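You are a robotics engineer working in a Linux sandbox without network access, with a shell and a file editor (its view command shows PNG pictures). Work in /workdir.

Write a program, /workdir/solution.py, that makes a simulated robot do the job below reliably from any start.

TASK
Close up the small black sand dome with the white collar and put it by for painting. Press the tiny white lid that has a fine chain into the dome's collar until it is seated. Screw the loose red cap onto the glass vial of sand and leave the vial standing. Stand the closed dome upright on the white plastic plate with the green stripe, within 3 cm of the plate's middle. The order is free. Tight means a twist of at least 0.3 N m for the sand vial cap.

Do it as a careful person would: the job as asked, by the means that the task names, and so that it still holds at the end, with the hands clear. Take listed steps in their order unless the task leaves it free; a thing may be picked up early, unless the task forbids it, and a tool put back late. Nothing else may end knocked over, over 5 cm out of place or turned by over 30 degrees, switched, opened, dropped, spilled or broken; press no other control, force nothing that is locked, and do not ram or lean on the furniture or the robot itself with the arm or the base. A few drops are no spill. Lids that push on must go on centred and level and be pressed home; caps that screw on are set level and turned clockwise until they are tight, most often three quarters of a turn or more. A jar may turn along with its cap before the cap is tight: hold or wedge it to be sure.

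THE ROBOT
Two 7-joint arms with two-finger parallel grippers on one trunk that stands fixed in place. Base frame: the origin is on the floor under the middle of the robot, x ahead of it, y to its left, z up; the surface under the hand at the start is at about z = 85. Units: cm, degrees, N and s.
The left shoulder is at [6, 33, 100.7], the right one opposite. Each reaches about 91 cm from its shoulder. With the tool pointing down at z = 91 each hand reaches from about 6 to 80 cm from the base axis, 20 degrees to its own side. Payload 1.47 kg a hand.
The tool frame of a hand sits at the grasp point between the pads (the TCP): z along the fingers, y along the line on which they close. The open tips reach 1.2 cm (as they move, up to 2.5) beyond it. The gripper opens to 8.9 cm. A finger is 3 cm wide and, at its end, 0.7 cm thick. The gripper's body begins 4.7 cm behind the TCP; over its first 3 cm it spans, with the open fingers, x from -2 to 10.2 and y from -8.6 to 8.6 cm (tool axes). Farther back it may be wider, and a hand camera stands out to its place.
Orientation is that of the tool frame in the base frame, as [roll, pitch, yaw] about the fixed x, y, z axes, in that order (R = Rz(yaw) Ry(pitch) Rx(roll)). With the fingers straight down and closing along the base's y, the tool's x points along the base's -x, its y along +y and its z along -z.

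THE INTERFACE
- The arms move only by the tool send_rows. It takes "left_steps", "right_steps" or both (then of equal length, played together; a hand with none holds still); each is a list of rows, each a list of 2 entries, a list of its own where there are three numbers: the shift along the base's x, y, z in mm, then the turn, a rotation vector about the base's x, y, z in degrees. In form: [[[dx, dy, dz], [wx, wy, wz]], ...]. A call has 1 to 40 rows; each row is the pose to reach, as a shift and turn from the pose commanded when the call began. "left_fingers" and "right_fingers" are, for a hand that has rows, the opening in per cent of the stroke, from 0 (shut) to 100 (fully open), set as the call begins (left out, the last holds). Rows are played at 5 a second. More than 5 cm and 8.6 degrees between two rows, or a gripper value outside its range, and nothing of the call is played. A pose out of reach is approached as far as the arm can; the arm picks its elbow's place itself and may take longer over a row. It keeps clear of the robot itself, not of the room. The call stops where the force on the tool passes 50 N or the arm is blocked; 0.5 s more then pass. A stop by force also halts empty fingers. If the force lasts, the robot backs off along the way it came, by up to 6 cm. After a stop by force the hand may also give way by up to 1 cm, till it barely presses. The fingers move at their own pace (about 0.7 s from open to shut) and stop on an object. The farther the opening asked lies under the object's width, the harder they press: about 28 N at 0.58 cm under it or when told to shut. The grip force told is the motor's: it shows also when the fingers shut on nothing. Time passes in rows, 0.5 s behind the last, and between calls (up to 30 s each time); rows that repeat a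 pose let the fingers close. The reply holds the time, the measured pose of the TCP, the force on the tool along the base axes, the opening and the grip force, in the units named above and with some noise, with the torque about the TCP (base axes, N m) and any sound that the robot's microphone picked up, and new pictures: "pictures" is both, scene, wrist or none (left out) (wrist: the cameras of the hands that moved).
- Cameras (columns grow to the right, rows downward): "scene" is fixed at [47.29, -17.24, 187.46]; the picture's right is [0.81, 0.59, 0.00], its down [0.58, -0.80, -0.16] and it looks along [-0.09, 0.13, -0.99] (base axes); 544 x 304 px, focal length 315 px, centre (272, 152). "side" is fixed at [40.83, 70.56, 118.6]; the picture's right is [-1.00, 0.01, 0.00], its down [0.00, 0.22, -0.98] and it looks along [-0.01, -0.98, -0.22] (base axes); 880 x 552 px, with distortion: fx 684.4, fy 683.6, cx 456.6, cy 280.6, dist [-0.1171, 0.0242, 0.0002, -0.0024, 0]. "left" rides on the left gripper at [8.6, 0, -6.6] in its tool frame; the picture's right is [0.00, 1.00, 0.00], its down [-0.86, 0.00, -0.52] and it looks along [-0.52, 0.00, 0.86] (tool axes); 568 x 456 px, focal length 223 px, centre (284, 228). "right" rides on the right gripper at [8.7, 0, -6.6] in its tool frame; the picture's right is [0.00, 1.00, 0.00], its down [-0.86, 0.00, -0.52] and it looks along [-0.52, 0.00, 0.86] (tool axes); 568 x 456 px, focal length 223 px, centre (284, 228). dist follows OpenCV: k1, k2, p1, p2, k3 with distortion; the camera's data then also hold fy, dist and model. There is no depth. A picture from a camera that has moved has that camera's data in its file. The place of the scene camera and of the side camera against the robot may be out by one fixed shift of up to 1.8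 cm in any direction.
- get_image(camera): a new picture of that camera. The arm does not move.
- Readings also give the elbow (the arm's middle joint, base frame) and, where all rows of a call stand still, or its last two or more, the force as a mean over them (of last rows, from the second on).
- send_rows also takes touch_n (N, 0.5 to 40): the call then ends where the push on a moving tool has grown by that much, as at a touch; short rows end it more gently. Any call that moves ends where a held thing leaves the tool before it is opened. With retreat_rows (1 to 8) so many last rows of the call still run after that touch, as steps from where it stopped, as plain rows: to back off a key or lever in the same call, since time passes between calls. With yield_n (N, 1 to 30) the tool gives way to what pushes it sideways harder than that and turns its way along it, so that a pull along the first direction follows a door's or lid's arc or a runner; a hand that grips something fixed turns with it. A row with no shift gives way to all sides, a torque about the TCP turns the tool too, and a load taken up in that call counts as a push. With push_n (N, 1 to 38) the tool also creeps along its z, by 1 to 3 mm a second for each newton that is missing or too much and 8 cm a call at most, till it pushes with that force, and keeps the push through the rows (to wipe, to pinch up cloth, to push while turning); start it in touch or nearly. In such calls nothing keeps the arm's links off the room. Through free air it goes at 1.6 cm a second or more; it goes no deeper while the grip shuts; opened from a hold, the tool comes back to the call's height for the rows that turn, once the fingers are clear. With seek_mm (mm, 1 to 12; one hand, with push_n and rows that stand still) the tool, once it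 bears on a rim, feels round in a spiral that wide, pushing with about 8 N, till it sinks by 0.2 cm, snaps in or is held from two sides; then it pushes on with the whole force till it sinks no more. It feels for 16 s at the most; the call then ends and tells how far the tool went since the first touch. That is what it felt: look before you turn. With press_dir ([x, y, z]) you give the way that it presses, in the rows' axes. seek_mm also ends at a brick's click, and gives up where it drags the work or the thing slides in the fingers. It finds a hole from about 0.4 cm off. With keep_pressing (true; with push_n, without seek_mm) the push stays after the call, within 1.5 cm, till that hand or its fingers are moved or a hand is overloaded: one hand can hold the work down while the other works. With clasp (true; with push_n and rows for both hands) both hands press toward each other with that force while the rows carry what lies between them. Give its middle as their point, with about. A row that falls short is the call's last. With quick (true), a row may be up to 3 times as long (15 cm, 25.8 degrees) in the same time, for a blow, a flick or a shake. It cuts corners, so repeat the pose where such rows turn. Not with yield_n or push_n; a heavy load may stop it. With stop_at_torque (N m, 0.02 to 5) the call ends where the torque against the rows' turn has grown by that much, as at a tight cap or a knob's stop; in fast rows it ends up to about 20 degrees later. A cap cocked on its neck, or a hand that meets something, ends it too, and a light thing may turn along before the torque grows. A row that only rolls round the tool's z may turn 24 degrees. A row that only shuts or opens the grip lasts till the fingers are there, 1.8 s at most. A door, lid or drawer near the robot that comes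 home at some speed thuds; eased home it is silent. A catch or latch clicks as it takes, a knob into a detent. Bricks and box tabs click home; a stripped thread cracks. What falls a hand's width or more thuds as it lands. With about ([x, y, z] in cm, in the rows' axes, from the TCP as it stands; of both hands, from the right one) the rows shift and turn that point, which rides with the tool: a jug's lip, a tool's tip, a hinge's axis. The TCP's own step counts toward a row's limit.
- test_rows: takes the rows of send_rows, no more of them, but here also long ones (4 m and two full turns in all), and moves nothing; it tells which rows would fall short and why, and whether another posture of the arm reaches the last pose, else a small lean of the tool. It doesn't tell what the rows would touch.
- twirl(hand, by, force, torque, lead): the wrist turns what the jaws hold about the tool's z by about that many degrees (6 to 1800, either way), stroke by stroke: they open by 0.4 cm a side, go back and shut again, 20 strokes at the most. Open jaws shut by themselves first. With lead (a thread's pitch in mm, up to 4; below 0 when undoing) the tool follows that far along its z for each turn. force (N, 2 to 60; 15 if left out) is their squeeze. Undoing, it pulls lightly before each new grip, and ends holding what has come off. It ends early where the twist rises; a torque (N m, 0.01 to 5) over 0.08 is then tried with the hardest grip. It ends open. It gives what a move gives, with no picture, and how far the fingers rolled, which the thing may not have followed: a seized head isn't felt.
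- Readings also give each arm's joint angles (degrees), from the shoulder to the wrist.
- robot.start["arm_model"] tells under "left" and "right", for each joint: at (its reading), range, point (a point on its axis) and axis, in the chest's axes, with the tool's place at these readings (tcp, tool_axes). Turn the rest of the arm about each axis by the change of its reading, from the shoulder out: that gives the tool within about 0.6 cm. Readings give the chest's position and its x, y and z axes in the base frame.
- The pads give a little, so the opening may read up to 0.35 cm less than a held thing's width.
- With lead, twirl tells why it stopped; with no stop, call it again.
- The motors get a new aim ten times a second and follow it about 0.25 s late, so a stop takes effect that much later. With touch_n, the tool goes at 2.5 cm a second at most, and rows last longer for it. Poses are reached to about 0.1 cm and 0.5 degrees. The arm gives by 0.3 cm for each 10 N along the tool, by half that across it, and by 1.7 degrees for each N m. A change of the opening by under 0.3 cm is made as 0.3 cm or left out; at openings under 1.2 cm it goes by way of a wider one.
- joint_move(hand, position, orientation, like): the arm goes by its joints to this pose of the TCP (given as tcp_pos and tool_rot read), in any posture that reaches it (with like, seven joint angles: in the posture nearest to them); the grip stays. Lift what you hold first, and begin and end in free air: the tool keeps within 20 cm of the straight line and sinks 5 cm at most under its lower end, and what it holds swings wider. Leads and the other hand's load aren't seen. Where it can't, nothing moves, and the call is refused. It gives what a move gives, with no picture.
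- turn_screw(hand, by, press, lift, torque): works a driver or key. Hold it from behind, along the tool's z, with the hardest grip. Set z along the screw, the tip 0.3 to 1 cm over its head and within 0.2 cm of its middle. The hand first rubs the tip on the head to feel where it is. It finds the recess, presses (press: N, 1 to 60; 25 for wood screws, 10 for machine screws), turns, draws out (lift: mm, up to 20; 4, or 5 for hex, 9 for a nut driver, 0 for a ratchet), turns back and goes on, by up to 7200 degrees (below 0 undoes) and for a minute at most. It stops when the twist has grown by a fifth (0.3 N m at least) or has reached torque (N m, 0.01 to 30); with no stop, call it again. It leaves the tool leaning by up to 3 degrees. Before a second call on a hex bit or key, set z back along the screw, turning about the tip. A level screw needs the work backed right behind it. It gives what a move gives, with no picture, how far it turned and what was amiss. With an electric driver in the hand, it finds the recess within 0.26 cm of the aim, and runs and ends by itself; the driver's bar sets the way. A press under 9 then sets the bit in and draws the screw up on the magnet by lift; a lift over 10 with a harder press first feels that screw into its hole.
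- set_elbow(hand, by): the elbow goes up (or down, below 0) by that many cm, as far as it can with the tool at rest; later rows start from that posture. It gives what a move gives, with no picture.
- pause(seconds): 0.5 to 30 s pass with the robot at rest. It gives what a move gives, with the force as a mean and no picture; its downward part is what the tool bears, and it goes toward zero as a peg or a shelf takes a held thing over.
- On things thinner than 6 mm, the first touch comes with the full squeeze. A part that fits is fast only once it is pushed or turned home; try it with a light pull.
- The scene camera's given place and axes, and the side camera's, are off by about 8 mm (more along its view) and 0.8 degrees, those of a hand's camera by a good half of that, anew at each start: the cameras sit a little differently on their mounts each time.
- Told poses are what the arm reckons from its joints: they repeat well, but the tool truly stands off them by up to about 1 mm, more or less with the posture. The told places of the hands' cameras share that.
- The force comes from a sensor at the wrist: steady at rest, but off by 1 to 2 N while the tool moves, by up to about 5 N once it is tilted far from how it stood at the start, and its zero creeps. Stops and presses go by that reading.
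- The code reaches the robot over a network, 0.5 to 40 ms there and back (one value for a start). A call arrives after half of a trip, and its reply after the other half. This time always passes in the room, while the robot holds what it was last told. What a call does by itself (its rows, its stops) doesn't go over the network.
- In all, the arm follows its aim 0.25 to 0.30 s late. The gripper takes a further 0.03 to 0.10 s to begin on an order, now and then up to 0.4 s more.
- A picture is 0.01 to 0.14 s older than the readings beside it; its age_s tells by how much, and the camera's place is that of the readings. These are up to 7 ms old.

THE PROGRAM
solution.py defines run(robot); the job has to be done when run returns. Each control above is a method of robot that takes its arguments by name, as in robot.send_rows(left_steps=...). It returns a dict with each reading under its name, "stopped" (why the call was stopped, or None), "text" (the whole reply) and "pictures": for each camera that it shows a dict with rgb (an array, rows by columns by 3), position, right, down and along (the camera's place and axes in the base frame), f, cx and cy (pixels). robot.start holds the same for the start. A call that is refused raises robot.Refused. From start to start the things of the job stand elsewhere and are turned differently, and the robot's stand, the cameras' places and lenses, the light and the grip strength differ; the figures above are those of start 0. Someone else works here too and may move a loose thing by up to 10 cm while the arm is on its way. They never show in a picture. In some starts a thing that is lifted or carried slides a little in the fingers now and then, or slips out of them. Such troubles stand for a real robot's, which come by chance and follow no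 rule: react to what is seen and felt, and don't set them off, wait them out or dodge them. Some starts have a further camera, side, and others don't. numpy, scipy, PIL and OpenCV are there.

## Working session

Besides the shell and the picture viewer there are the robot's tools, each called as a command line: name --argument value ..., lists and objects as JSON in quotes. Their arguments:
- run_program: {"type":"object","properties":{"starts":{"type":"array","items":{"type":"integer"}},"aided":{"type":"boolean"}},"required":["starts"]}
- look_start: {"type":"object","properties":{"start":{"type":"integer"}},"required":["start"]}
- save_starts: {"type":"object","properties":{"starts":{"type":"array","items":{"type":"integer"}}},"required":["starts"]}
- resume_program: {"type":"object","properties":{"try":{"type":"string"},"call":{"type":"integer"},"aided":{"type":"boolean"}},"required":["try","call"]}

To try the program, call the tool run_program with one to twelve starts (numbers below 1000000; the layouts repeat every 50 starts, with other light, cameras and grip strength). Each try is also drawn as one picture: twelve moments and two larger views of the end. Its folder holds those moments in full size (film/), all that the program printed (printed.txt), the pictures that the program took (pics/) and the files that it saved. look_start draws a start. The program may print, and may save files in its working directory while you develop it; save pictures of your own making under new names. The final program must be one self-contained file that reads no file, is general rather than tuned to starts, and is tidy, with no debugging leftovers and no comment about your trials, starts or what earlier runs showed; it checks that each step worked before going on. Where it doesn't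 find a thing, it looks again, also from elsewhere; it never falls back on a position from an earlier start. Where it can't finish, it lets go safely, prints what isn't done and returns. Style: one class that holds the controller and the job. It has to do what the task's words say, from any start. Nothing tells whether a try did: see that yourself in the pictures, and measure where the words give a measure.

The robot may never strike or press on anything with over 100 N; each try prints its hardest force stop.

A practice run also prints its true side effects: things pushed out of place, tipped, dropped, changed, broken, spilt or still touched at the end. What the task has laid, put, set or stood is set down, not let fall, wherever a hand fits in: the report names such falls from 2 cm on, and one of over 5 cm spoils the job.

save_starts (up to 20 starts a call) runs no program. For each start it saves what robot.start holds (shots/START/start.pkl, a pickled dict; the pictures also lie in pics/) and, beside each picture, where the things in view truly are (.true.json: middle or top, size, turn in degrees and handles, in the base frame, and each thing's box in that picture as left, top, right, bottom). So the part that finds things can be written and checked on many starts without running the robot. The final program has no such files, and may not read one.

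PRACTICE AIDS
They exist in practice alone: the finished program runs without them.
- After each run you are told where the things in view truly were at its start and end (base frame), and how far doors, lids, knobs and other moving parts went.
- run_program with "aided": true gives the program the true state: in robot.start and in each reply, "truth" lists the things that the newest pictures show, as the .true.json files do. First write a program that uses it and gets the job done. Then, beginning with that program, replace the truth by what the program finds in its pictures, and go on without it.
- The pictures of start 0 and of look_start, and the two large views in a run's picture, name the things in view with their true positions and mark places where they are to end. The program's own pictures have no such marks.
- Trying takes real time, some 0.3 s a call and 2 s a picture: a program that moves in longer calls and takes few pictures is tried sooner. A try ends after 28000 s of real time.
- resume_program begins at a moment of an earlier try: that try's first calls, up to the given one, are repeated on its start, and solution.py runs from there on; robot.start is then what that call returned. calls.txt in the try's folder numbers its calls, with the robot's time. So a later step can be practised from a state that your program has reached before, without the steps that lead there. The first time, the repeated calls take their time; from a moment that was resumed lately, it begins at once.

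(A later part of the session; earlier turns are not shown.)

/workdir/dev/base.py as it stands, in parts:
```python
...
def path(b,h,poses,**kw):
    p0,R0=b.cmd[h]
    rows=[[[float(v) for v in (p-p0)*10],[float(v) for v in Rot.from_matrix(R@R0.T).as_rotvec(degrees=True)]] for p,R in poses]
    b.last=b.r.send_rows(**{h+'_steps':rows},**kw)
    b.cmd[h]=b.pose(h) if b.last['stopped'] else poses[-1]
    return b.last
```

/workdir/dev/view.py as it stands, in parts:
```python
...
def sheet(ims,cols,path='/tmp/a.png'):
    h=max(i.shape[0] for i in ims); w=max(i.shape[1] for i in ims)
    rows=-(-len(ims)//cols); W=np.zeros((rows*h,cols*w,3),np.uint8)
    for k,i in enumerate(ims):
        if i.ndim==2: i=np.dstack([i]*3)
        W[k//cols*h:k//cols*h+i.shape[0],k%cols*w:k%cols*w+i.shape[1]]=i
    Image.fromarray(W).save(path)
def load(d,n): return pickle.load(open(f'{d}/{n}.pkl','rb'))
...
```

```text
truly, parts that move: lid chain toggle turns from 0 (shut) to 110 (open) degrees: -9.2 at the start, -9.2 to -9.2 on the way, -9.2 at the end; parts box lid turns from 0 (shut) to 105 (open) degrees: -0 at the start, -0 to -0 on the way, -0 at the end; locomotive bell turns from 0 (shut) to 50 (open) degrees: 0 at the start, 0 to 0 on the way, 0 at the end; smokebox door turns from 0 (shut) to 100 (open) degrees: 0 at the start, 0 to 0 on the way, 0 at the end; near coupling rod turns from 0 (shut) to 360 (open) degrees: 0 at the start, 0 to 0 on the way, 0 at the end
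 and 0.0 degrees; no clear posture reaches the last pose from here)', 'right hand would fall short': 'row 2 (row 2: joint 1 at its end (1 is at the shoulder); short by 47.1 cm and 0.0 degrees; no clear posture reaches the last pose from here)', 'truth': [{'name': 'sand dome', 'centre': [52.6, 8.5, 87.2], 'size': [4.5, 4.5, 4.4], 'yaw': 170.0, 'tilt': 0, 'foot_top_z': [85.0, 89.4]}, {'name': 'sand vial', 'centre': [38.4, 4.2, 88.3], 'size': [2.8, 2.8, 6.6], 'yaw': 139.0, 'tilt': 0, 'foot_top_z': [85.0, 91.6]}, {'name': 'styrene plate', 'centre': [40.7, -6.3, 85.2], 'size': [12.0, 8.4, 0.4], 'yaw': 110.0, 'tilt': 0, 'foot_top_z': [85.0, 85.4]}, {'name': 'brass wire offcut', 'centre': [61.0, 6.5, 85.2], 'size': [7.0, 1.2, 0.6], 'yaw': -88.0, 'tilt': 0, 'foot_top_z': [84.9, 85.5]}, {'name': 'sand vial cap', 'centre': [56.0, -13.0, 85.5], 'size': [2.9, 2.9, 1.1], 'yaw': -90.0, 'tilt': 0, 'foot_top_z': [85.0, 86.1]}, {'name': 'pin vice', 'centre': [61.7, -5.3, 85.4], 'size': [9.4, 0.8, 0.8], 'yaw': 84.0, 'tilt': 0, 'foot_top_z': [85.0, 85.8]}, {'name': 'fine paint brush', 'centre': [65.0, -17.3, 85.3], 'size': [15.3, 0.6, 0.6], 'yaw': 82.0, 'tilt': 0, 'foot_top_z': [85.0, 85.6]}, {'name': 'engine black jar lid', 'centre': [75.0, -8.0, 88.8], 'size': [3.5, 3.5, 1.1], 'yaw': -90.0, 'tilt': 0, 'foot_top_z': [88.2, 89.3]}, {'name': 'soft dusting brush', 'centre': [69.5, -19.0, 85.5], 'size': [16.1, 1.0, 1.0], 'yaw': 96.0, 'tilt': 0, 'foot_top_z': [85.0, 86.0]}, {'name': 'engine black paint jar', 'centre': [75.0, -8.0, 87.0], 'size': [3.4, 3.4, 4.0], 'yaw': -90.0, 'tilt': 0, 'foot_top_z': [85.0, 89.0]}, {'name': 'ruled memo pad', 'centre': [69.7, 23.5, 85.2], 'size': [10.5, 14.8, 0.4], 'yaw': -128.0, 'tilt': 0, 'foot_top_z': [85.0, 85.4]}, {'name': 'steam dome', 'centre': [74.4, 20.6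, 89.4], 'size': [7.0, 6.5, 8.1], 'yaw': -124.0, 'tilt': 0, 'foot_top_z': [85.4, 93.5]}, {'name': 'lid chain toggle', 'centre': [71.9, 25.5, 85.6], 'moves': 'turns', 'axis': [0.19, 0.98, 0.06], 'pivot': [71.9, 25.3, 85.6], 'now': -9.2, 'shut_open': [0.0, 110.0]}, {'name': 'chained dome lid', 'centre': [73.6, 26.3, 86.0], 'size': [1.4, 1.4, 1.7], 'yaw': 19.0, 'tilt': 76, 'foot_top_z': [84.9, 87.2]}, {'name': 'needle file', 'centre': [61.7, 43.5, 85.1], 'size': [14.0, 0.5, 0.3], 'yaw': -86.0, 'tilt': 0, 'foot_top_z': [85.0, 85.3]}, {'name': 'red marking pen', 'centre': [68.7, 32.6, 85.3], 'size': [11.8, 0.6, 0.5], 'yaw': 136.0, 'tilt': 0, 'foot_top_z': [85.0, 85.5]}]}
every row is in reach

start 5: the program ran to its end; ended at 66 s after 53 calls; force stops 0; side effects: none; picture: runs/027_start5/film.png
truly, at the start (base frame, cm): sand dome middle [57.2, -5.8, 87.2], turned 63.0 degrees; sand vial middle [51.2, -13.2, 88.3], turned -29.0 degrees; styrene plate middle [44.3, -27.5, 85.2], turned -175.0 degrees; sand vial cap middle [56.0, -23.0, 85.5], turned -90.0 degrees; pin vice middle [61.7, -15.3, 85.4], turned 84.0 degrees; fine paint brush middle [64.9, -27.4, 85.3], turned 82.0 degrees
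truly, at the end (base frame, cm): sand dome middle [57.2, -5.8, 87.2], turned 63.0 degrees; sand vial middle [51.2, -13.2, 88.3], turned -29.0 degrees; styrene plate middle [44.3, -27.5, 85.2], turned -175.0 degrees; sand vial cap middle [56.0, -23.0, 85.5], turned -90.0 degrees; pin vice middle [61.7, -15.3, 85.4], turned 84.0 degrees; brass wire offcut middle [61.0, -3.5, 85.2], turned -88.0 degrees; fine paint brush middle [64.9, -27.4, 85.3], turned 82.0 degrees; engine black jar lid middle [75.0, -18.0, 88.8], turned -90.0 degrees; soft dusting brush middle [69.5, -29.0, 85.5], turned 96.0 degrees; engine black paint jar middle [75.0, -18.0, 87.0], turned -90.0 degrees; sanding block middle [66.0, -45.0, 86.5], turned -82.0 degrees; brush pot middle [82.0, -30.0, 88.7], turned -90.0 degrees; steam dome middle [74.4, 10.6, 89.4], turned -124.0 degrees; ruled memo pad middle [69.7, 13.5, 85.2], turned -128.0 degrees; chained dome lid middle [73.6, 16.3, 86.0], turned 19.0 degrees; cement brush cap middle [80.6, 13.7, 88.3], turned -94.0 degrees
truly, parts that move: lid chain toggle turns from 0 (shut) to 110 (open) degrees: -9.2 at the start, -9.2 to -9.2 on the way, -9.2 at the end; parts box lid turns from 0 (shut) to 105 (open) degrees: -0 at the start, -0 to -0 on the way, -0 at the end; smokebox door turns from 0 (shut) to 100 (open) degrees: 0 at the start, 0 to 0 on the way, 0 at the end; leading wheels turns from 0 (shut) to 360 (open) degrees: -0 at the start, -0 to -0 on the way, -0 at the end
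 row 2 (row 2: the arm is stretched; short by 40.0 cm and 0.0 degrees; no clear posture reaches the last pose from here)', 'right hand would fall short': 'row 2 (row 2: the arm is stretched; short by 40.0 cm and 0.0 degrees; no clear posture reaches the last pose from here)', 'truth': [{'name': 'sand dome', 'centre': [57.2, -5.8, 87.2], 'size': [4.5, 4.5, 4.4], 'yaw': 63.0, 'tilt': 0, 'foot_top_z': [85.0, 89.4]}, {'name': 'sand vial', 'centre': [51.2, -13.2, 88.3], 'size': [2.8, 2.8, 6.6], 'yaw': -29.0, 'tilt': 0, 'foot_top_z': [85.0, 91.6]}, {'name': 'styrene plate', 'centre': [44.3, -27.5, 85.2], 'size': [12.0, 8.4, 0.4], 'yaw': -175.0, 'tilt': 0, 'foot_top_z': [85.0, 85.4]}, {'name': 'sand vial cap', 'centre': [56.0, -23.0, 85.5], 'size': [2.9, 2.9, 1.1], 'yaw': -90.0, 'tilt': 0, 'foot_top_z': [85.0, 86.1]}, {'name': 'pin vice', 'centre': [61.7, -15.3, 85.4], 'size': [9.4, 0.8, 0.8], 'yaw': 84.0, 'tilt': 0, 'foot_top_z': [85.0, 85.8]}, {'name': 'brass wire offcut', 'centre': [61.0, -3.5, 85.2], 'size': [7.0, 1.2, 0.6], 'yaw': -88.0, 'tilt': 0, 'foot_top_z': [84.9, 85.5]}, {'name': 'fine paint brush', 'centre': [64.9, -27.4, 85.3], 'size': [15.3, 0.6, 0.6], 'yaw': 82.0, 'tilt': 0, 'foot_top_z': [85.0, 85.6]}, {'name': 'engine black jar lid', 'centre': [75.0, -18.0, 88.8], 'size': [3.5, 3.5, 1.1], 'yaw': -90.0, 'tilt': 0, 'foot_top_z': [88.2, 89.3]}, {'name': 'soft dusting brush', 'centre': [69.5, -29.0, 85.5], 'size': [16.1, 1.0, 1.0], 'yaw': 96.0, 'tilt': 0, 'foot_top_z': [85.0, 86.0]}, {'name': 'engine black paint jar', 'centre': [75.0, -18.0, 87.0], 'size': [3.4, 3.4, 4.0], 'yaw': -90.0, 'tilt': 0, 'foot_top_z': [85.0, 89.0]}, {'name': 'sanding block', 'centre': [66.0, -45.0, 86.5], 'size': [11.0, 6.2, 3.0], 'yaw': -82.0, 'tilt': 0, 'foot_top_z': [85.0, 88.0]}, {'name':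 'brush pot', 'centre': [82.0, -30.0, 88.7], 'size': [6.0, 6.0, 7.5], 'yaw': -90.0, 'tilt': 0, 'foot_top_z': [85.0, 92.5]}, {'name': 'steam dome', 'centre': [74.4, 10.6, 89.4], 'size': [7.0, 6.5, 8.1], 'yaw': -124.0, 'tilt': 0, 'foot_top_z': [85.4, 93.5]}, {'name': 'ruled memo pad', 'centre': [69.7, 13.5, 85.2], 'size': [10.5, 14.8, 0.4], 'yaw': -128.0, 'tilt': 0, 'foot_top_z': [85.0, 85.4]}, {'name': 'chained dome lid', 'centre': [73.6, 16.3, 86.0], 'size': [1.4, 1.4, 1.7], 'yaw': 19.0, 'tilt': 76, 'foot_top_z': [84.9, 87.2]}, {'name': 'cement brush cap', 'centre': [80.6, 13.7, 88.3], 'size': [2.4, 2.4, 5.4], 'yaw': -94.0, 'tilt': 0, 'foot_top_z': [85.6, 91.0]}]}
every row is in reach

start 12: the program ran to its end; ended at 64 s after 53 calls; force stops 0; side effects: none; picture: runs/027_start12/film.png
truly, at the start (base frame, cm): sand dome middle [38.4, 14.4, 87.2], turned 119.0 degrees; sand vial middle [43.5, 1.6, 88.3], turned 83.0 degrees; styrene plate middle [36.2, -10.4, 85.2], turned -174.0 degrees; needle file middle [56.7, 43.5, 85.1], turned -86.0 degrees; sand vial cap middle [51.0, -13.0, 85.5], turned -90.0 degrees; red marking pen middle [63.7, 32.6, 85.3], turned 136.0 degrees; brass wire offcut middle [56.0, 6.5, 85.2], turned -88.0 degrees; ruled memo pad middle [64.7, 23.5, 85.2], turned -128.0 degrees; steam dome middle [69.4, 20.6, 89.4], turned -124.0 degrees; pin vice middle [56.7, -5.3, 85.4], turned 84.0 degrees; chained dome lid middle [68.6, 26.3, 86.0], turned 19.0 degrees; small parts bag middle [67.4, 31.4, 85.2]; glue cap middle [72.2, 28.7, 92.0], turned -78.0 degrees; silicone lid mould middle [63.0, 45.0, 86.6], turned -90.0 degrees; glue bottle middle [72.2, 28.7, 89.1], turned -78.0 degrees; fine paint brush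 middle [59.9, -17.3, 85.3], turned 82.0 degrees
truly, at the end (base frame, cm): sand dome middle [38.4, 14.4, 87.2], turned 119.0 degrees; sand vial middle [43.5, 1.6, 88.3], turned 83.0 degrees; styrene plate middle [36.2, -10.4, 85.2], turned -174.0 degrees; pin vice middle [56.7, -5.3, 85.4], turned 84.0 degrees; brass wire offcut middle [56.0, 6.5, 85.2], turned -88.0 degrees; sand vial cap middle [51.0, -13.0, 85.5], turned -90.0 degrees; fine paint brush middle [59.9, -17.3, 85.3], turned 82.0 degrees; engine black jar lid middle [70.0, -8.0, 88.8], turned -90.0 degrees; engine black paint jar middle [70.0, -8.0, 87.0], turned -90.0 degrees; soft dusting brush middle [64.5, -19.0, 85.5], turned 96.0 degrees; steam dome middle [69.4, 20.6, 89.4], turned -124.0 degrees; ruled memo pad middle [64.7, 23.5, 85.2], turned -128.0 degrees; lid chain toggle middle [66.9, 25.4, 85.6], turned to -9.2 degrees (shut 0.0, open 110.0); chained dome lid middle [68.6, 26.3, 86.0], turned 19.0 degrees; brush pot middle [77.0, -20.0, 88.7], turned -90.0 degrees; sanding block middle [61.0, -35.0, 86.5], turned -82.0 degrees
truly, parts that move: parts box lid turns from 0 (shut) to 105 (open) degrees: -0 at the start, -0 to -0 on the way, -0 at the end; lid chain toggle turns from 0 (shut) to 110 (open) degrees: -9.2 at the start, -9.2 to -9.2 on the way, -9.2 at the end; locomotive bell turns from 0 (shut) to 50 (open) degrees: 0 at the start, 0 to 0 on the way, 0 at the end; smokebox door turns from 0 (shut) to 100 (open) degrees: 0 at the start, 0 to 0 on the way, 0 at the end; near coupling rod turns from 0 (shut) to 360 (open) degrees: 0 at the start, 0 to 0 on the way, 0 at the end
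ched; short by 40.8 cm and 0.0 degrees; no clear posture reaches the last pose from here)', 'right hand would fall short': 'row 2 (row 2: the arm is stretched; short by 40.8 cm and 0.0 degrees; no clear posture reaches the last pose from here)', 'truth': [{'name': 'sand dome', 'centre': [38.4, 14.4, 87.2], 'size': [4.5, 4.5, 4.4], 'yaw': 119.0, 'tilt': 0, 'foot_top_z': [85.0, 89.4]}, {'name': 'sand vial', 'centre': [43.5, 1.6, 88.3], 'size': [2.8, 2.8, 6.6], 'yaw': 83.0, 'tilt': 0, 'foot_top_z': [85.0, 91.6]}, {'name': 'styrene plate', 'centre': [36.2, -10.4, 85.2], 'size': [12.0, 8.4, 0.4], 'yaw': -174.0, 'tilt': 0, 'foot_top_z': [85.0, 85.4]}, {'name': 'pin vice', 'centre': [56.7, -5.3, 85.4], 'size': [9.4, 0.8, 0.8], 'yaw': 84.0, 'tilt': 0, 'foot_top_z': [85.0, 85.8]}, {'name': 'brass wire offcut', 'centre': [56.0, 6.5, 85.2], 'size': [7.0, 1.2, 0.6], 'yaw': -88.0, 'tilt': 0, 'foot_top_z': [84.9, 85.5]}, {'name': 'sand vial cap', 'centre': [51.0, -13.0, 85.5], 'size': [2.9, 2.9, 1.1], 'yaw': -90.0, 'tilt': 0, 'foot_top_z': [85.0, 86.1]}, {'name': 'fine paint brush', 'centre': [59.9, -17.3, 85.3], 'size': [15.3, 0.6, 0.6], 'yaw': 82.0, 'tilt': 0, 'foot_top_z': [85.0, 85.6]}, {'name': 'engine black jar lid', 'centre': [70.0, -8.0, 88.8], 'size': [3.5, 3.5, 1.1], 'yaw': -90.0, 'tilt': 0, 'foot_top_z': [88.2, 89.3]}, {'name': 'engine black paint jar', 'centre': [70.0, -8.0, 87.0], 'size': [3.4, 3.4, 4.0], 'yaw': -90.0, 'tilt': 0, 'foot_top_z': [85.0, 89.0]}, {'name': 'soft dusting brush', 'centre': [64.5, -19.0, 85.5], 'size': [16.1, 1.0, 1.0], 'yaw': 96.0, 'tilt': 0, 'foot_top_z': [85.0, 86.0]}, {'name': 'steam dome', 'centre': [69.4, 20.6, 89.4], 'size': [7.0, 6.5, 8.1], 'yaw': -124.0, 'tilt': 0, 'foot_top_z': [85.4, 93.5]}, {'name': 'ruled memo pad', 'centre': [64.7, 23.5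, 85.2], 'size': [10.5, 14.8, 0.4], 'yaw': -128.0, 'tilt': 0, 'foot_top_z': [85.0, 85.4]}, {'name': 'lid chain toggle', 'centre': [66.9, 25.4, 85.6], 'moves': 'turns', 'axis': [0.19, 0.98, 0.06], 'pivot': [66.9, 25.3, 85.6], 'now': -9.2, 'shut_open': [0.0, 110.0]}, {'name': 'chained dome lid', 'centre': [68.6, 26.3, 86.0], 'size': [1.4, 1.4, 1.7], 'yaw': 19.0, 'tilt': 76, 'foot_top_z': [84.9, 87.2]}, {'name': 'brush pot', 'centre': [77.0, -20.0, 88.7], 'size': [6.0, 6.0, 7.5], 'yaw': -90.0, 'tilt': 0, 'foot_top_z': [85.0, 92.5]}, {'name': 'sanding block', 'centre': [61.0, -35.0, 86.5], 'size': [11.0, 6.2, 3.0], 'yaw': -82.0, 'tilt': 0, 'foot_top_z': [85.0, 88.0]}]}
every row is in reach

start 14: the program ran to its end; ended at 66 s after 53 calls; force stops 0; side effects: none; picture: runs/027_start14/film.png
truly, at the start (base frame, cm): sand dome middle [31.0, 1.3, 87.2], turned -70.0 degrees; sand vial middle [34.0, -19.1, 88.3], turned 54.0 degrees; styrene plate middle [36.2, -12.1, 85.2], turned -3.0 degrees; sand vial cap middle [46.0, -23.0, 85.5], turned -90.0 degrees; brass wire offcut middle [51.0, -3.5, 85.2], turned -88.0 degrees; pin vice middle [51.7, -15.3, 85.4], turned 84.0 degrees; fine paint brush middle [54.9, -27.3, 85.3], turned 82.0 degrees; soft dusting brush middle [59.5, -29.0, 85.5], turned 96.0 degrees; ruled memo pad middle [59.7, 13.5, 85.2], turned -128.0 degrees; steam dome middle [64.4, 10.6, 89.4], turned -124.0 degrees; engine black jar lid middle [65.0, -18.0, 88.8], turned -90.0 degrees; lid chain toggle middle [61.9, 15.4, 85.6], turned to -9.2 degrees (shut 0.0, open 110.0); sanding block middle [56.0, -45.0, 86.5], turned -82.0 degrees; red marking pen middle [58.7, 22.6, 85.3], turned 136.0 degrees; chained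 dome lid middle [63.6, 16.3, 86.0], turned 19.0 degrees; engine black paint jar middle [65.0, -18.0, 87.0], turned -90.0 degrees
truly, at the end (base frame, cm): sand dome middle [31.0, 1.3, 87.2], turned -70.0 degrees; sand vial middle [34.0, -19.1, 88.3], turned 54.0 degrees; styrene plate middle [36.2, -12.1, 85.2], turned -3.0 degrees; sand vial cap middle [46.0, -23.0, 85.5], turned -90.0 degrees; pin vice middle [51.7, -15.3, 85.4], turned 84.0 degrees; fine paint brush middle [54.9, -27.3, 85.3], turned 82.0 degrees; brass wire offcut middle [51.0, -3.5, 85.2], turned -88.0 degrees; soft dusting brush middle [59.5, -29.0, 85.5], turned 96.0 degrees; engine black jar lid middle [65.0, -18.0, 88.8], turned -90.0 degrees; engine black paint jar middle [65.0, -18.0, 87.0], turned -90.0 degrees; sanding block middle [56.0, -45.0, 86.5], turned -82.0 degrees; lid blank middle [53.0, 44.0, 85.5], turned -90.0 degrees; needle file middle [51.7, 33.5, 85.1], turned -86.0 degrees; brush pot middle [72.0, -30.0, 88.7], turned -90.0 degrees; lid blank middle [54.5, 48.5, 85.5], turned -90.0 degrees; silicone lid mould middle [58.0, 35.0, 86.6], turned -90.0 degrees
truly, parts that move: lid chain toggle turns from 0 (shut) to 110 (open) degrees: -9.2 at the start, -9.2 to -9.2 on the way, -9.2 at the end; parts box lid turns from 0 (shut) to 105 (open) degrees: -0 at the start, -0 to -0 on the way, -0 at the end; leading wheels turns from 0 (shut) to 360 (open) degrees: -0 at the start, -0 to -0 on the way, -0 at the end; first driving wheels turns from 0 (shut) to 360 (open) degrees: -0 at the start, -0 to -0 on the way, -0 at the end; smokebox door turns from 0 (shut) to 100 (open) degrees: 0 at the start, 0 to 0 on the way, 0 at the end
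uld fall short: row 2 (row 2: the arm is stretched; short by 21.7 cm and 0.0 degrees; no clear posture reaches the last pose from here)', 'right hand would fall short': 'row 2 (row 2: the arm is stretched; short by 21.7 cm and 0.0 degrees; no clear posture reaches the last pose from here)', 'truth': [{'name': 'sand dome', 'centre': [31.0, 1.3, 87.2], 'size': [4.5, 4.5, 4.4], 'yaw': -70.0, 'tilt': 0, 'foot_top_z': [85.0, 89.4]}, {'name': 'sand vial', 'centre': [34.0, -19.1, 88.3], 'size': [2.8, 2.8, 6.6], 'yaw': 54.0, 'tilt': 0, 'foot_top_z': [85.0, 91.6]}, {'name': 'styrene plate', 'centre': [36.2, -12.1, 85.2], 'size': [12.0, 8.4, 0.4], 'yaw': -3.0, 'tilt': 0, 'foot_top_z': [85.0, 85.4]}, {'name': 'sand vial cap', 'centre': [46.0, -23.0, 85.5], 'size': [2.9, 2.9, 1.1], 'yaw': -90.0, 'tilt': 0, 'foot_top_z': [85.0, 86.1]}, {'name': 'pin vice', 'centre': [51.7, -15.3, 85.4], 'size': [9.4, 0.8, 0.8], 'yaw': 84.0, 'tilt': 0, 'foot_top_z': [85.0, 85.8]}, {'name': 'fine paint brush', 'centre': [54.9, -27.3, 85.3], 'size': [15.3, 0.6, 0.6], 'yaw': 82.0, 'tilt': 0, 'foot_top_z': [85.0, 85.6]}, {'name': 'brass wire offcut', 'centre': [51.0, -3.5, 85.2], 'size': [7.0, 1.2, 0.6], 'yaw': -88.0, 'tilt': 0, 'foot_top_z': [84.9, 85.5]}, {'name': 'soft dusting brush', 'centre': [59.5, -29.0, 85.5], 'size': [16.1, 1.0, 1.0], 'yaw': 96.0, 'tilt': 0, 'foot_top_z': [85.0, 86.0]}, {'name': 'engine black jar lid', 'centre': [65.0, -18.0, 88.8], 'size': [3.5, 3.5, 1.1], 'yaw': -90.0, 'tilt': 0, 'foot_top_z': [88.2, 89.3]}, {'name': 'engine black paint jar', 'centre': [65.0, -18.0, 87.0], 'size': [3.4, 3.4, 4.0], 'yaw': -90.0, 'tilt': 0, 'foot_top_z': [85.0, 89.0]}, {'name': 'sanding block', 'centre': [56.0, -45.0, 86.5], 'size': [11.0, 6.2, 3.0], 'yaw': -82.0, 'tilt': 0, 'foot_top_z': [85.0,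 88.0]}, {'name': 'lid blank', 'centre': [53.0, 44.0, 85.5], 'size': [1.4, 1.4, 1.0], 'yaw': -90.0, 'tilt': 0, 'foot_top_z': [85.0, 86.0]}, {'name': 'needle file', 'centre': [51.7, 33.5, 85.1], 'size': [14.0, 0.5, 0.3], 'yaw': -86.0, 'tilt': 0, 'foot_top_z': [85.0, 85.3]}, {'name': 'brush pot', 'centre': [72.0, -30.0, 88.7], 'size': [6.0, 6.0, 7.5], 'yaw': -90.0, 'tilt': 0, 'foot_top_z': [85.0, 92.5]}, {'name': 'lid blank', 'centre': [54.5, 48.5, 85.5], 'size': [1.4, 1.4, 1.0], 'yaw': -90.0, 'tilt': 0, 'foot_top_z': [85.0, 86.0]}, {'name': 'silicone lid mould', 'centre': [58.0, 35.0, 86.6], 'size': [5.2, 5.2, 3.2], 'yaw': -90.0, 'tilt': 0, 'foot_top_z': [85.0, 88.2]}]}
every row is in reach

start 17: the program ran to its end; ended at 62 s after 53 calls; force stops 0; side effects: none; picture: runs/027_start17/film.png
truly, at the start (base frame, cm): sand dome middle [44.7, 7.1, 87.2], turned -101.0 degrees; sand vial middle [58.1, 7.2, 88.3], turned 52.0 degrees; styrene plate middle [43.6, -17.9, 85.2], turned 31.0 degrees; sand vial cap middle [56.0, -23.0, 85.5], turned -90.0 degrees; pin vice middle [61.7, -15.3, 85.4], turned 84.0 degrees; needle file middle [61.7, 33.5, 85.1], turned -86.0 degrees; fine paint brush middle [65.0, -27.3, 85.3], turned 82.0 degrees; ruled memo pad middle [69.7, 13.5, 85.2], turned -128.0 degrees; red marking pen middle [68.7, 22.6, 85.3], turned 136.0 degrees; lid chain toggle middle [71.9, 15.5, 85.6], turned to -9.2 degrees (shut 0.0, open 110.0); steam dome middle [74.4, 10.6, 89.4], turned -124.0 degrees; chained dome lid middle [73.6, 16.3, 86.0], turned 19.0 degrees; engine black jar lid middle [75.0, -18.0, 88.8], turned -90.0 degrees; small parts bag middle [72.4, 21.4, 85.2]; soft dusting brush middle [69.5, -29.0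, 85.5], turned 96.0 degrees; silicone lid mould middle [68.0, 35.0, 86.6], turned -90.0 degrees
truly, at the end (base frame, cm): sand dome middle [44.7, 7.1, 87.2], turned -101.0 degrees; sand vial middle [58.1, 7.2, 88.3], turned 52.0 degrees; styrene plate middle [43.6, -17.9, 85.2], turned 31.0 degrees; brass wire offcut middle [61.0, -3.5, 85.2], turned -88.0 degrees; ruled memo pad middle [69.7, 13.5, 85.2], turned -128.0 degrees; steam dome middle [74.4, 10.6, 89.4], turned -124.0 degrees; lid chain toggle middle [71.9, 15.5, 85.6], turned to -9.2 degrees (shut 0.0, open 110.0); chained dome lid middle [73.6, 16.3, 86.0], turned 19.0 degrees; pin vice middle [61.7, -15.3, 85.4], turned 84.0 degrees; red marking pen middle [68.7, 22.6, 85.3], turned 136.0 degrees; glue cap middle [77.2, 18.7, 92.0], turned -78.0 degrees; small parts bag middle [72.4, 21.4, 85.2]; glue bottle middle [77.2, 18.7, 89.1], turned -78.0 degrees; cement brush cap middle [80.6, 13.7, 88.3], turned -94.0 degrees; cement bottle middle [80.6, 13.7, 86.9], turned -94.0 degrees; weathering wash bottle cap middle [84.3, 11.1, 93.0], turned -98.0 degrees
truly, parts that move: lid chain toggle turns from 0 (shut) to 110 (open) degrees: -9.2 at the start, -9.2 to -9.2 on the way, -9.2 at the end; parts box lid turns from 0 (shut) to 105 (open) degrees: -0 at the start, -0 to -0 on the way, -0 at the end; smokebox door turns from 0 (shut) to 100 (open) degrees: 0 at the start, 0 to 0 on the way, 0 at the end; locomotive bell turns from 0 (shut) to 50 (open) degrees: 0 at the start, 0 to 0 on the way, 0 at the end; leading wheels turns from 0 (shut) to 360 (open) degrees: -0 at the start, -0 to -0 on the way, -0 at the end
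t by 4.5 cm and 0.0 degrees; no clear posture reaches the last pose from here)', 'truth': [{'name': 'sand dome', 'centre': [44.7, 7.1, 87.2], 'size': [4.5, 4.5, 4.4], 'yaw': -101.0, 'tilt': 0, 'foot_top_z': [85.0, 89.4]}, {'name': 'sand vial', 'centre': [58.1, 7.2, 88.3], 'size': [2.8, 2.8, 6.6], 'yaw': 52.0, 'tilt': 0, 'foot_top_z': [85.0, 91.6]}, {'name': 'styrene plate', 'centre': [43.6, -17.9, 85.2], 'size': [12.0, 8.4, 0.4], 'yaw': 31.0, 'tilt': 0, 'foot_top_z': [85.0, 85.4]}, {'name': 'brass wire offcut', 'centre': [61.0, -3.5, 85.2], 'size': [7.0, 1.2, 0.6], 'yaw': -88.0, 'tilt': 0, 'foot_top_z': [84.9, 85.5]}, {'name': 'ruled memo pad', 'centre': [69.7, 13.5, 85.2], 'size': [10.5, 14.8, 0.4], 'yaw': -128.0, 'tilt': 0, 'foot_top_z': [85.0, 85.4]}, {'name': 'steam dome', 'centre': [74.4, 10.6, 89.4], 'size': [7.0, 6.5, 8.1], 'yaw': -124.0, 'tilt': 0, 'foot_top_z': [85.4, 93.5]}, {'name': 'lid chain toggle', 'centre': [71.9, 15.5, 85.6], 'moves': 'turns', 'axis': [0.19, 0.98, 0.06], 'pivot': [71.9, 15.3, 85.6], 'now': -9.2, 'shut_open': [0.0, 110.0]}, {'name': 'chained dome lid', 'centre': [73.6, 16.3, 86.0], 'size': [1.4, 1.4, 1.7], 'yaw': 19.0, 'tilt': 76, 'foot_top_z': [84.9, 87.2]}, {'name': 'pin vice', 'centre': [61.7, -15.3, 85.4], 'size': [9.4, 0.8, 0.8], 'yaw': 84.0, 'tilt': 0, 'foot_top_z': [85.0, 85.8]}, {'name': 'red marking pen', 'centre': [68.7, 22.6, 85.3], 'size': [11.8, 0.6, 0.5], 'yaw': 136.0, 'tilt': 0, 'foot_top_z': [85.0, 85.5]}, {'name': 'glue cap', 'centre': [77.2, 18.7, 92.0], 'size': [1.6, 1.6, 3.4], 'yaw': -78.0, 'tilt': 0, 'foot_top_z': [90.3, 93.7]}, {'name': 'small parts bag', 'centre': [72.4, 21.4, 85.2], 'corners': [[75.5, 20.2, 85.3], [71.1, 24.5, 85.3], [69.3, 22.7, 85.3], [73.7, 18.4, 85.3]], 'top_z': 85.3}, {'name': 'glue bottle', 'centre':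 [77.2, 18.7, 89.1], 'size': [3.0, 3.0, 8.2], 'yaw': -78.0, 'tilt': 0, 'foot_top_z': [85.0, 93.2]}, {'name': 'cement brush cap', 'centre': [80.6, 13.7, 88.3], 'size': [2.4, 2.4, 5.4], 'yaw': -94.0, 'tilt': 0, 'foot_top_z': [85.6, 91.0]}, {'name': 'cement bottle', 'centre': [80.6, 13.7, 86.9], 'size': [3.5, 3.5, 3.8], 'yaw': -94.0, 'tilt': 0, 'foot_top_z': [85.0, 88.8]}, {'name': 'weathering wash bottle cap', 'centre': [84.3, 11.1, 93.0], 'size': [1.9, 1.8, 1.2], 'yaw': -98.0, 'tilt': 0, 'foot_top_z': [92.4, 93.6]}]}
right hand would fall short: row 1 (row 1: joint 1 at its end (1 is at the shoulder); short by 4.5 cm and 0.0 degrees; another posture of the arm reaches the last pose)

start 26: the program ran to its end; ended at 65 s after 53 calls; force stops 0; side effects: none; picture: runs/027_start26/film.png
truly, at the start (base frame, cm): sand dome middle [34.3, -0.4, 87.2], turned 158.0 degrees; sand vial middle [31.6, 10.3, 88.3], turned 170.0 degrees; styrene plate middle [34.1, -23.0, 85.2], turned -141.0 degrees; sand vial cap middle [46.0, -18.0, 85.5], turned -90.0 degrees; pin vice middle [51.7, -10.3, 85.4], turned 84.0 degrees; fine paint brush middle [54.9, -22.3, 85.3], turned 82.0 degrees; brass wire offcut middle [51.0, 1.5, 85.2], turned -88.0 degrees; soft dusting brush middle [59.5, -24.0, 85.5], turned 96.0 degrees; engine black jar lid middle [65.0, -13.0, 88.8], turned -90.0 degrees; engine black paint jar middle [65.0, -13.0, 87.0], turned -90.0 degrees; sanding block middle [56.0, -40.0, 86.5], turned -82.0 degrees; steam dome middle [64.4, 15.6, 89.4], turned -124.0 degrees; ruled memo pad middle [59.7, 18.5, 85.2], turned -128.0 degrees; glue cap middle [67.2, 23.7, 92.0], turned -78.0 degrees; lid chain toggle middle [61.9, 20.4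, 85.6], turned to -9.2 degrees (shut 0.0, open 110.0); red marking pen middle [58.7, 27.6, 85.3], turned 136.0 degrees
truly, at the end (base frame, cm): sand dome middle [34.3, -0.4, 87.2], turned 158.0 degrees; sand vial middle [31.6, 10.3, 88.3], turned 170.0 degrees; styrene plate middle [34.1, -23.0, 85.2], turned -141.0 degrees; brass wire offcut middle [51.0, 1.5, 85.2], turned -88.0 degrees; pin vice middle [51.7, -10.3, 85.4], turned 84.0 degrees; sand vial cap middle [46.0, -18.0, 85.5], turned -90.0 degrees; ruled memo pad middle [59.7, 18.5, 85.2], turned -128.0 degrees; steam dome middle [64.4, 15.6, 89.4], turned -124.0 degrees; lid chain toggle middle [61.9, 20.4, 85.6], turned to -9.2 degrees (shut 0.0, open 110.0); red marking pen middle [58.7, 27.6, 85.3], turned 136.0 degrees; chained dome lid middle [63.6, 21.3, 86.0], turned 19.0 degrees; small parts bag middle [62.4, 26.4, 85.2]; needle file middle [51.7, 38.5, 85.1], turned -86.0 degrees; glue cap middle [67.2, 23.7, 92.0], turned -78.0 degrees; glue bottle middle [67.2, 23.7, 89.1], turned -78.0 degrees; engine black jar lid middle [65.0, -13.0, 88.8], turned -90.0 degrees
truly, parts that move: lid chain toggle turns from 0 (shut) to 110 (open) degrees: -9.2 at the start, -9.2 to -9.2 on the way, -9.2 at the end; parts box lid turns from 0 (shut) to 105 (open) degrees: -0 at the start, -0 to -0 on the way, -0 at the end; first driving wheels turns from 0 (shut) to 360 (open) degrees: -0 at the start, -0 to -0 on the way, -0 at the end; leading wheels turns from 0 (shut) to 360 (open) degrees: -0 at the start, -0 to -0 on the way, -0 at the end; near coupling rod turns from 0 (shut) to 360 (open) degrees: 0 at the start, 0 to 0 on the way, 0 at the end; locomotive bell turns from 0 (shut) to 50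 (open) degrees: 0 at the start, 0 to 0 on the way, 0 at the end; smokebox door turns from 0 (shut) to 100 (open) degrees: 0 at the start, 0 to 0 on the way, 0 at the end
y 38.1 cm and 0.0 degrees; no clear posture reaches the last pose from here)', 'right hand would fall short': 'row 2 (row 2: the arm is stretched; short by 38.1 cm and 0.0 degrees; no clear posture reaches the last pose from here)', 'truth': [{'name': 'sand dome', 'centre': [34.3, -0.4, 87.2], 'size': [4.5, 4.5, 4.4], 'yaw': 158.0, 'tilt': 0, 'foot_top_z': [85.0, 89.4]}, {'name': 'sand vial', 'centre': [31.6, 10.3, 88.3], 'size': [2.8, 2.8, 6.6], 'yaw': 170.0, 'tilt': 0, 'foot_top_z': [85.0, 91.6]}, {'name': 'styrene plate', 'centre': [34.1, -23.0, 85.2], 'size': [12.0, 8.4, 0.4], 'yaw': -141.0, 'tilt': 0, 'foot_top_z': [85.0, 85.4]}, {'name': 'brass wire offcut', 'centre': [51.0, 1.5, 85.2], 'size': [7.0, 1.2, 0.6], 'yaw': -88.0, 'tilt': 0, 'foot_top_z': [84.9, 85.5]}, {'name': 'pin vice', 'centre': [51.7, -10.3, 85.4], 'size': [9.4, 0.8, 0.8], 'yaw': 84.0, 'tilt': 0, 'foot_top_z': [85.0, 85.8]}, {'name': 'sand vial cap', 'centre': [46.0, -18.0, 85.5], 'size': [2.9, 2.9, 1.1], 'yaw': -90.0, 'tilt': 0, 'foot_top_z': [85.0, 86.1]}, {'name': 'ruled memo pad', 'centre': [59.7, 18.5, 85.2], 'size': [10.5, 14.8, 0.4], 'yaw': -128.0, 'tilt': 0, 'foot_top_z': [85.0, 85.4]}, {'name': 'steam dome', 'centre': [64.4, 15.6, 89.4], 'size': [7.0, 6.5, 8.1], 'yaw': -124.0, 'tilt': 0, 'foot_top_z': [85.4, 93.5]}, {'name': 'lid chain toggle', 'centre': [61.9, 20.4, 85.6], 'moves': 'turns', 'axis': [0.19, 0.98, 0.06], 'pivot': [61.9, 20.3, 85.6], 'now': -9.2, 'shut_open': [0.0, 110.0]}, {'name': 'red marking pen', 'centre': [58.7, 27.6, 85.3], 'size': [11.8, 0.6, 0.5], 'yaw': 136.0, 'tilt': 0, 'foot_top_z': [85.0, 85.5]},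 {'name': 'chained dome lid', 'centre': [63.6, 21.3, 86.0], 'size': [1.4, 1.4, 1.7], 'yaw': 19.0, 'tilt': 76, 'foot_top_z': [84.9, 87.2]}, {'name': 'small parts bag', 'centre': [62.4, 26.4, 85.2], 'corners': [[65.5, 25.2, 85.3], [61.1, 29.5, 85.3], [59.3, 27.7, 85.3], [63.7, 23.4, 85.3]], 'top_z': 85.3}, {'name': 'needle file', 'centre': [51.7, 38.5, 85.1], 'size': [14.0, 0.5, 0.3], 'yaw': -86.0, 'tilt': 0, 'foot_top_z': [85.0, 85.3]}, {'name': 'glue cap', 'centre': [67.2, 23.7, 92.0], 'size': [1.6, 1.6, 3.4], 'yaw': -78.0, 'tilt': 0, 'foot_top_z': [90.3, 93.7]}, {'name': 'glue bottle', 'centre': [67.2, 23.7, 89.1], 'size': [3.0, 3.0, 8.2], 'yaw': -78.0, 'tilt': 0, 'foot_top_z': [85.0, 93.2]}, {'name': 'engine black jar lid', 'centre': [65.0, -13.0, 88.8], 'size': [3.5, 3.5, 1.1], 'yaw': -90.0, 'tilt': 0, 'foot_top_z': [88.2, 89.3]}]}
every row is in reach
```

```bash
cd /workdir; grep -h SHORT runs/027_*/printed.txt | cut -c1-200; python - <<'E'
import sys; sys.path.insert(0,'dev')
from view import *
for s in (17,3):
  for n in ['ls0','ls1','ls2','ls3','ls4','lid0','lid1','lid2','lid3','dome0','dome2','domep0','rs0','rs1','rs2','rs3','rs4','cap0','cap1','vial0','vial1','vial2']:
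    p,t,L=load(f'runs/027_start{s}',n); h='right' if n[0] in 'rcv' else 'left'
    print(s,n,np.round(L[h+'_tcp_pos']).astype(int),np.round(L[h+'_joint angles']).astype(int),np.round(L[h+'_elbow']).astype(int))
E
cat > /tmp/v.py <<'E'
import sys; sys.path.insert(0,'dev')
from view import *
ims=[load('runs/027_start3',f'{h}s{n}')[0]['rgb'] for h in 'lr' for n in range(5)]
ims=[cv2.resize(i,None,fx=.7,fy=.7,interpolation=cv2.INTER_AREA) for i in ims]
sheet(ims,5)
E
python /tmp/v.py
```

```text
SHORT left [76.4 28.6 97. ] [40.  0.  0.] [74.44 27.68 97.99] 0.1 None
SHORT left [76.4 18.6 97. ] [40.  0.  0.] [72.81 19.   98.87] 0.0 None
SHORT left [ 71.5  13.4 103. ] [235.   0.   0.] [71.37 13.41 98.96] 0.1 None
SHORT right [56.4  9.2 96. ] [-230.    0.    0.] [56.06  4.91 95.98] 5.3 None
SHORT right [55.8  5.9 96. ] [-150.    0.    0.] [56.08  4.86 96.09] 63.8 None
SHORT right [59.   4.8 96. ] [-70.   0.   0.] [56.49  4.75 96.04] 132.2 None
SHORT left [76.4 28.6 97. ] [40.  0.  0.] [74.54 27.81 97.81] 0.2 None
SHORT left [76.4 18.6 97. ] [40.  0.  0.] [72.83 19.03 98.86] 0.1 None
SHORT left [ 71.5  13.4 103. ] [235.   0.   0.] [71.37 13.47 99.03] 0.1 None
17 ls0 [ 46  24 109] [  41  -15  -24  110   -6   83 -152] [  5  36 130]
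17 ls1 [ 62  26 109] [  17   30  -32   61   38  105 -118] [ 24  30 124]
17 ls2 [ 60  10 109] [  51   20  -32   75    3   81 -129] [ 17  24 127]
17 ls3 [ 52  16 109] [ 60  -7 -38 106  -3  70  -7] [  9  34 130]
17 ls4 [ 44   2 109] [ 77 -16 -40 116   8  58 -47] [  8  38 130]
17 lid0 [73 19 99] [  18   62  -35   21   31  100 -134] [ 33  27 111]
17 lid1 [73 20 97] [ 24  54 -36  41  28  91 -73] [ 31  25 114]
17 lid2 [70 17 97] [ 37  49 -47  56  34  87 -10] [ 28  21 117]
17 lid3 [72 13 97] [ 31  59 -49  35  41  95  60] [ 31  22 113]
17 dome0 [41  6 95] [107  -9 -67 124 -10  60  65] [ 11  34 130]
17 dome2 [47  9 95] [132 -46 -84 114 -46  78 -76] [ 24  45 122]
17 domep0 [45  7 95] [131 -33 -85 117 -36  70 -30] [ 20  41 126]
17 rs0 [ 46 -24 109] [  54  -17  -35  110  -10   83 -149] [  6 -38 130]
17 rs1 [ 62 -26 109] [  22   33  -44   60   44  108 -120] [ 25 -29 123]
17 rs2 [ 60 -10 109] [  62   24  -49   75   11   82 -134] [ 16 -21 126]
17 rs3 [ 52 -16 109] [ 87 -13 -60 106 -11  71  -1] [ 10 -37 130]
17 rs4 [ 44  -2 109] [103 -28 -59 116 -10  58 -33] [ 13 -43 128]
17 cap0 [ 56 -26  96] [ 118  -24 -100  110  -26   68  -53] [ 17 -42 127]
17 cap1 [ 53 -23  96] [ 128   -8 -113  114   -9   63   29] [ 14 -35 129]
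17 vial0 [56  5 96] [175 -66 -90  69 -68  98 111] [ 33 -30 113]
17 vial1 [56  5 96] [176 -63 -94  69 -64  96  99] [ 33 -30 114]
17 vial2 [56  5 96] [175 -67 -89  68 -69  99  88] [ 33 -30 112]
3 ls0 [ 46  24 109] [  64  -19  -43  110  -13   84 -146] [  7  40 130]
3 ls1 [ 62  26 109] [  26   35  -51   60   47  110 -122] [ 25  28 123]
3 ls2 [ 60  10 109] [  68   28  -59   75   17   83 -137] [ 16  20 125]
3 ls3 [ 52  16 109] [ 109   32 -110  104   36   80  -36] [  6  18 127]
3 ls4 [ 44   2 109] [ 136   28 -120  113   48   75  -75] [  1  22 128]
3 lid0 [75 28 98] [ 175  -64 -128   23  -46  100 -127] [ 34  32 111]
3 lid1 [73 30 97] [ 158  -55 -122   50  -45   92  -56] [ 32  38 115]
3 lid2 [70 27 97] [ 156  -48 -125   63  -38   86   13] [ 29  39 118]
3 lid3 [72 23 97] [ 168  -49 -136   53  -32   87   76] [ 31  35 117]
3 dome0 [49  7 95] [141 -33 -96 109 -35  71  76] [ 22  39 125]
3 dome2 [55 11 95] [143 -62 -85  97 -61  92 -79] [ 29  44 115]
3 domep0 [53  8 95] [143 -54 -88 101 -54  85 -27] [ 28  43 118]
3 rs0 [ 46 -24 109] [  54  -16  -35  110   -9   84 -149] [  6 -38 130]
3 rs1 [ 62 -26 109] [  23   34  -46   60   45  109 -121] [ 25 -29 123]
3 rs2 [ 60 -10 109] [  62   24  -49   75   11   82 -134] [ 17 -22 126]
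3 rs3 [ 52 -16 109] [ 87 -13 -61 106 -11  71  -1] [ 10 -37 130]
3 rs4 [ 44  -2 109] [104 -28 -60 116 -11  58 -33] [ 13 -43 128]
3 cap0 [ 56 -16  96] [ 140  -25 -110  104  -26   69  -43] [ 20 -38 126]
3 cap1 [ 53 -12  96] [ 152  -16 -123  106  -15   66   44] [ 18 -34 128]
3 vial0 [37  6 96] [ 165  -17 -107  111  -18   65  115] [ 17 -31 128]
3 vial1 [36  3 96] [147 -30 -85 116 -32  70  44] [ 21 -36 126]
3 vial2 [39  2 96] [151 -50 -82 111 -49  82 -28] [ 28 -39 120]
```

View /tmp/a.png

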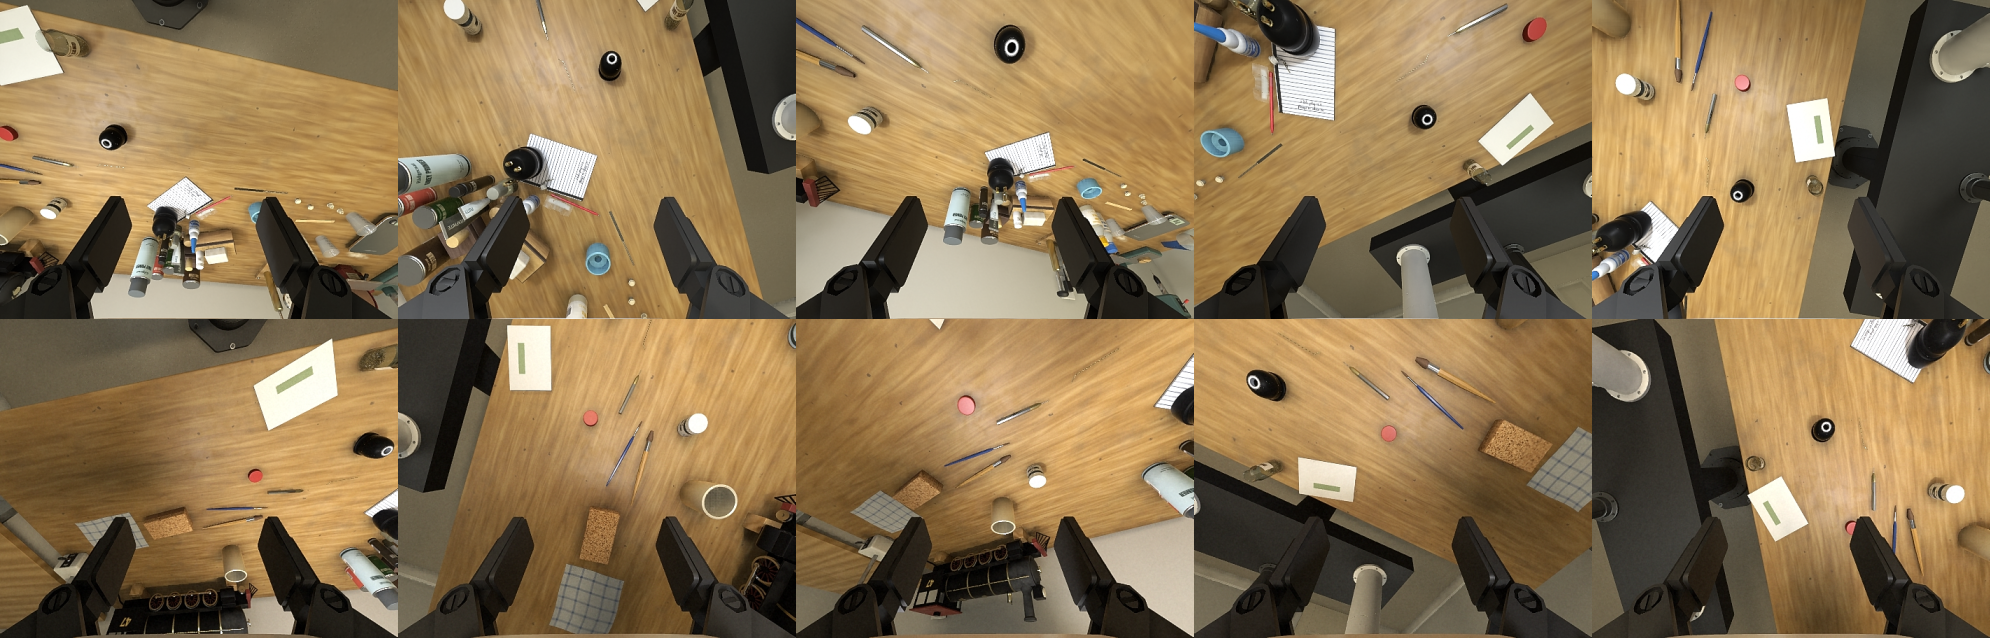

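```bash
cd /workdir; cat > dev/lay.py <<'E'
import json,glob,numpy as np
def layout(s):
    th={}
    for f in glob.glob(f'/workdir/shots/{s}/pics/*.true.json'):
        for t in json.load(open(f))['things']:
            if 'centre' in t: th[t['name']]=np.array(t['centre'])
    return th
if __name__=='__main__':
  for s in range(30):
    t=layout(s); v,d,p,c=[t[k][:2] for k in('sand vial','sand dome','styrene plate','sand vial cap')]
    L=lambda q:int(np.hypot(*(q-[6,33]))); R=lambda q:int(np.hypot(*(q-[6,-33])))
    print(s,'v',v.round().astype(int),L(v),R(v),'d',d.round().astype(int),L(d),R(d),'p',p.round().astype(int),L(p),R(p),'c',L(c),R(c),'vd',int(np.hypot(*(v-d))))
E
python dev/lay.py
```

```text
0 v [ 34 -18] 58 31 d [37  5] 41 48 p [ 46 -36] 79 39 c 71 46 vd 23
1 v [ 50 -14] 64 47 d [56 12] 54 67 p [42  6] 45 52 c 67 53 vd 26
2 v [48 -5] 56 50 d [37  7] 40 50 p [ 46 -32] 76 40 c 71 46 vd 15
3 v [38  4] 43 49 d [53  8] 52 62 p [41 -6] 52 43 c 67 53 vd 14
4 v [ 43 -22] 66 38 d [55  8] 54 64 p [44 -6] 54 47 c 71 52 vd 32
5 v [ 51 -13] 64 49 d [57 -6] 64 57 p [ 44 -28] 71 38 c 75 50 vd 9
6 v [42  2] 47 49 d [52  5] 54 59 p [36 14] 34 55 c 64 49 vd 10
7 v [48  6] 49 56 d [46 -2] 53 51 p [ 48 -21] 68 43 c 71 52 vd 7
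8 v [45  1] 50 52 d [38  0] 46 46 p [ 34 -26] 65 28 c 71 46 vd 7
9 v [ 52 -18] 68 48 d [39  7] 41 52 p [ 46 -34] 77 40 c 71 46 vd 28
10 v [ 53 -13] 65 51 d [49  5] 51 57 p [ 50 -32] 78 44 c 75 50 vd 17
11 v [48 -8] 58 48 d [40 -3] 49 44 p [ 37 -29] 69 30 c 71 46 vd 9
12 v [44  2] 48 51 d [38 14] 37 57 p [ 36 -10] 52 37 c 64 49 vd 13
13 v [ 39 -18] 60 36 d [44 -2] 51 48 p [ 41 -29] 70 34 c 68 47 vd 16
14 v [ 34 -19] 59 31 d [31  1] 40 42 p [ 36 -12] 54 36 c 68 41 vd 20
15 v [54 -2] 59 57 d [45 -1] 51 50 p [ 42 -34] 76 36 c 71 52 vd 9
16 v [51 13] 49 64 d [42 -5] 52 45 p [ 39 -17] 60 36 c 71 46 vd 20
17 v [58  7] 58 65 d [45  7] 46 55 p [ 44 -18] 63 40 c 75 50 vd 13
18 v [ 56 -30] 80 50 d [40  7] 42 52 p [ 44 -34] 76 37 c 75 50 vd 40
19 v [46 18] 42 64 d [41  9] 42 55 p [42 -8] 54 43 c 68 47 vd 9
20 v [ 50 -31] 77 44 d [44 -1] 50 49 p [ 40 -38] 78 34 c 71 46 vd 30
21 v [ 51 -18] 68 47 d [44  6] 46 54 p [ 35 -20] 60 31 c 64 49 vd 24
22 v [ 43 -22] 66 38 d [ 45 -12] 59 44 p [37  1] 44 46 c 71 46 vd 10
23 v [ 52 -28] 75 46 d [37 11] 37 53 p [ 37 -12] 54 37 c 68 47 vd 41
24 v [32  8] 35 48 d [48  8] 48 58 p [ 48 -24] 70 42 c 64 49 vd 16
25 v [48 13] 46 62 d [46  2] 50 53 p [ 35 -28] 67 29 c 71 46 vd 11
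26 v [32 10] 34 50 d [34  0] 43 43 p [ 34 -23] 62 29 c 64 42 vd 11
27 v [57  8] 57 65 d [ 52 -12] 63 50 p [41 -7] 53 43 c 75 50 vd 20
28 v [ 40 -18] 60 36 d [45  8] 46 56 p [36  9] 38 51 c 64 49 vd 26
29 v [ 48 -21] 68 44 d [56 11] 54 66 p [42 12] 42 57 c 67 53 vd 32
```

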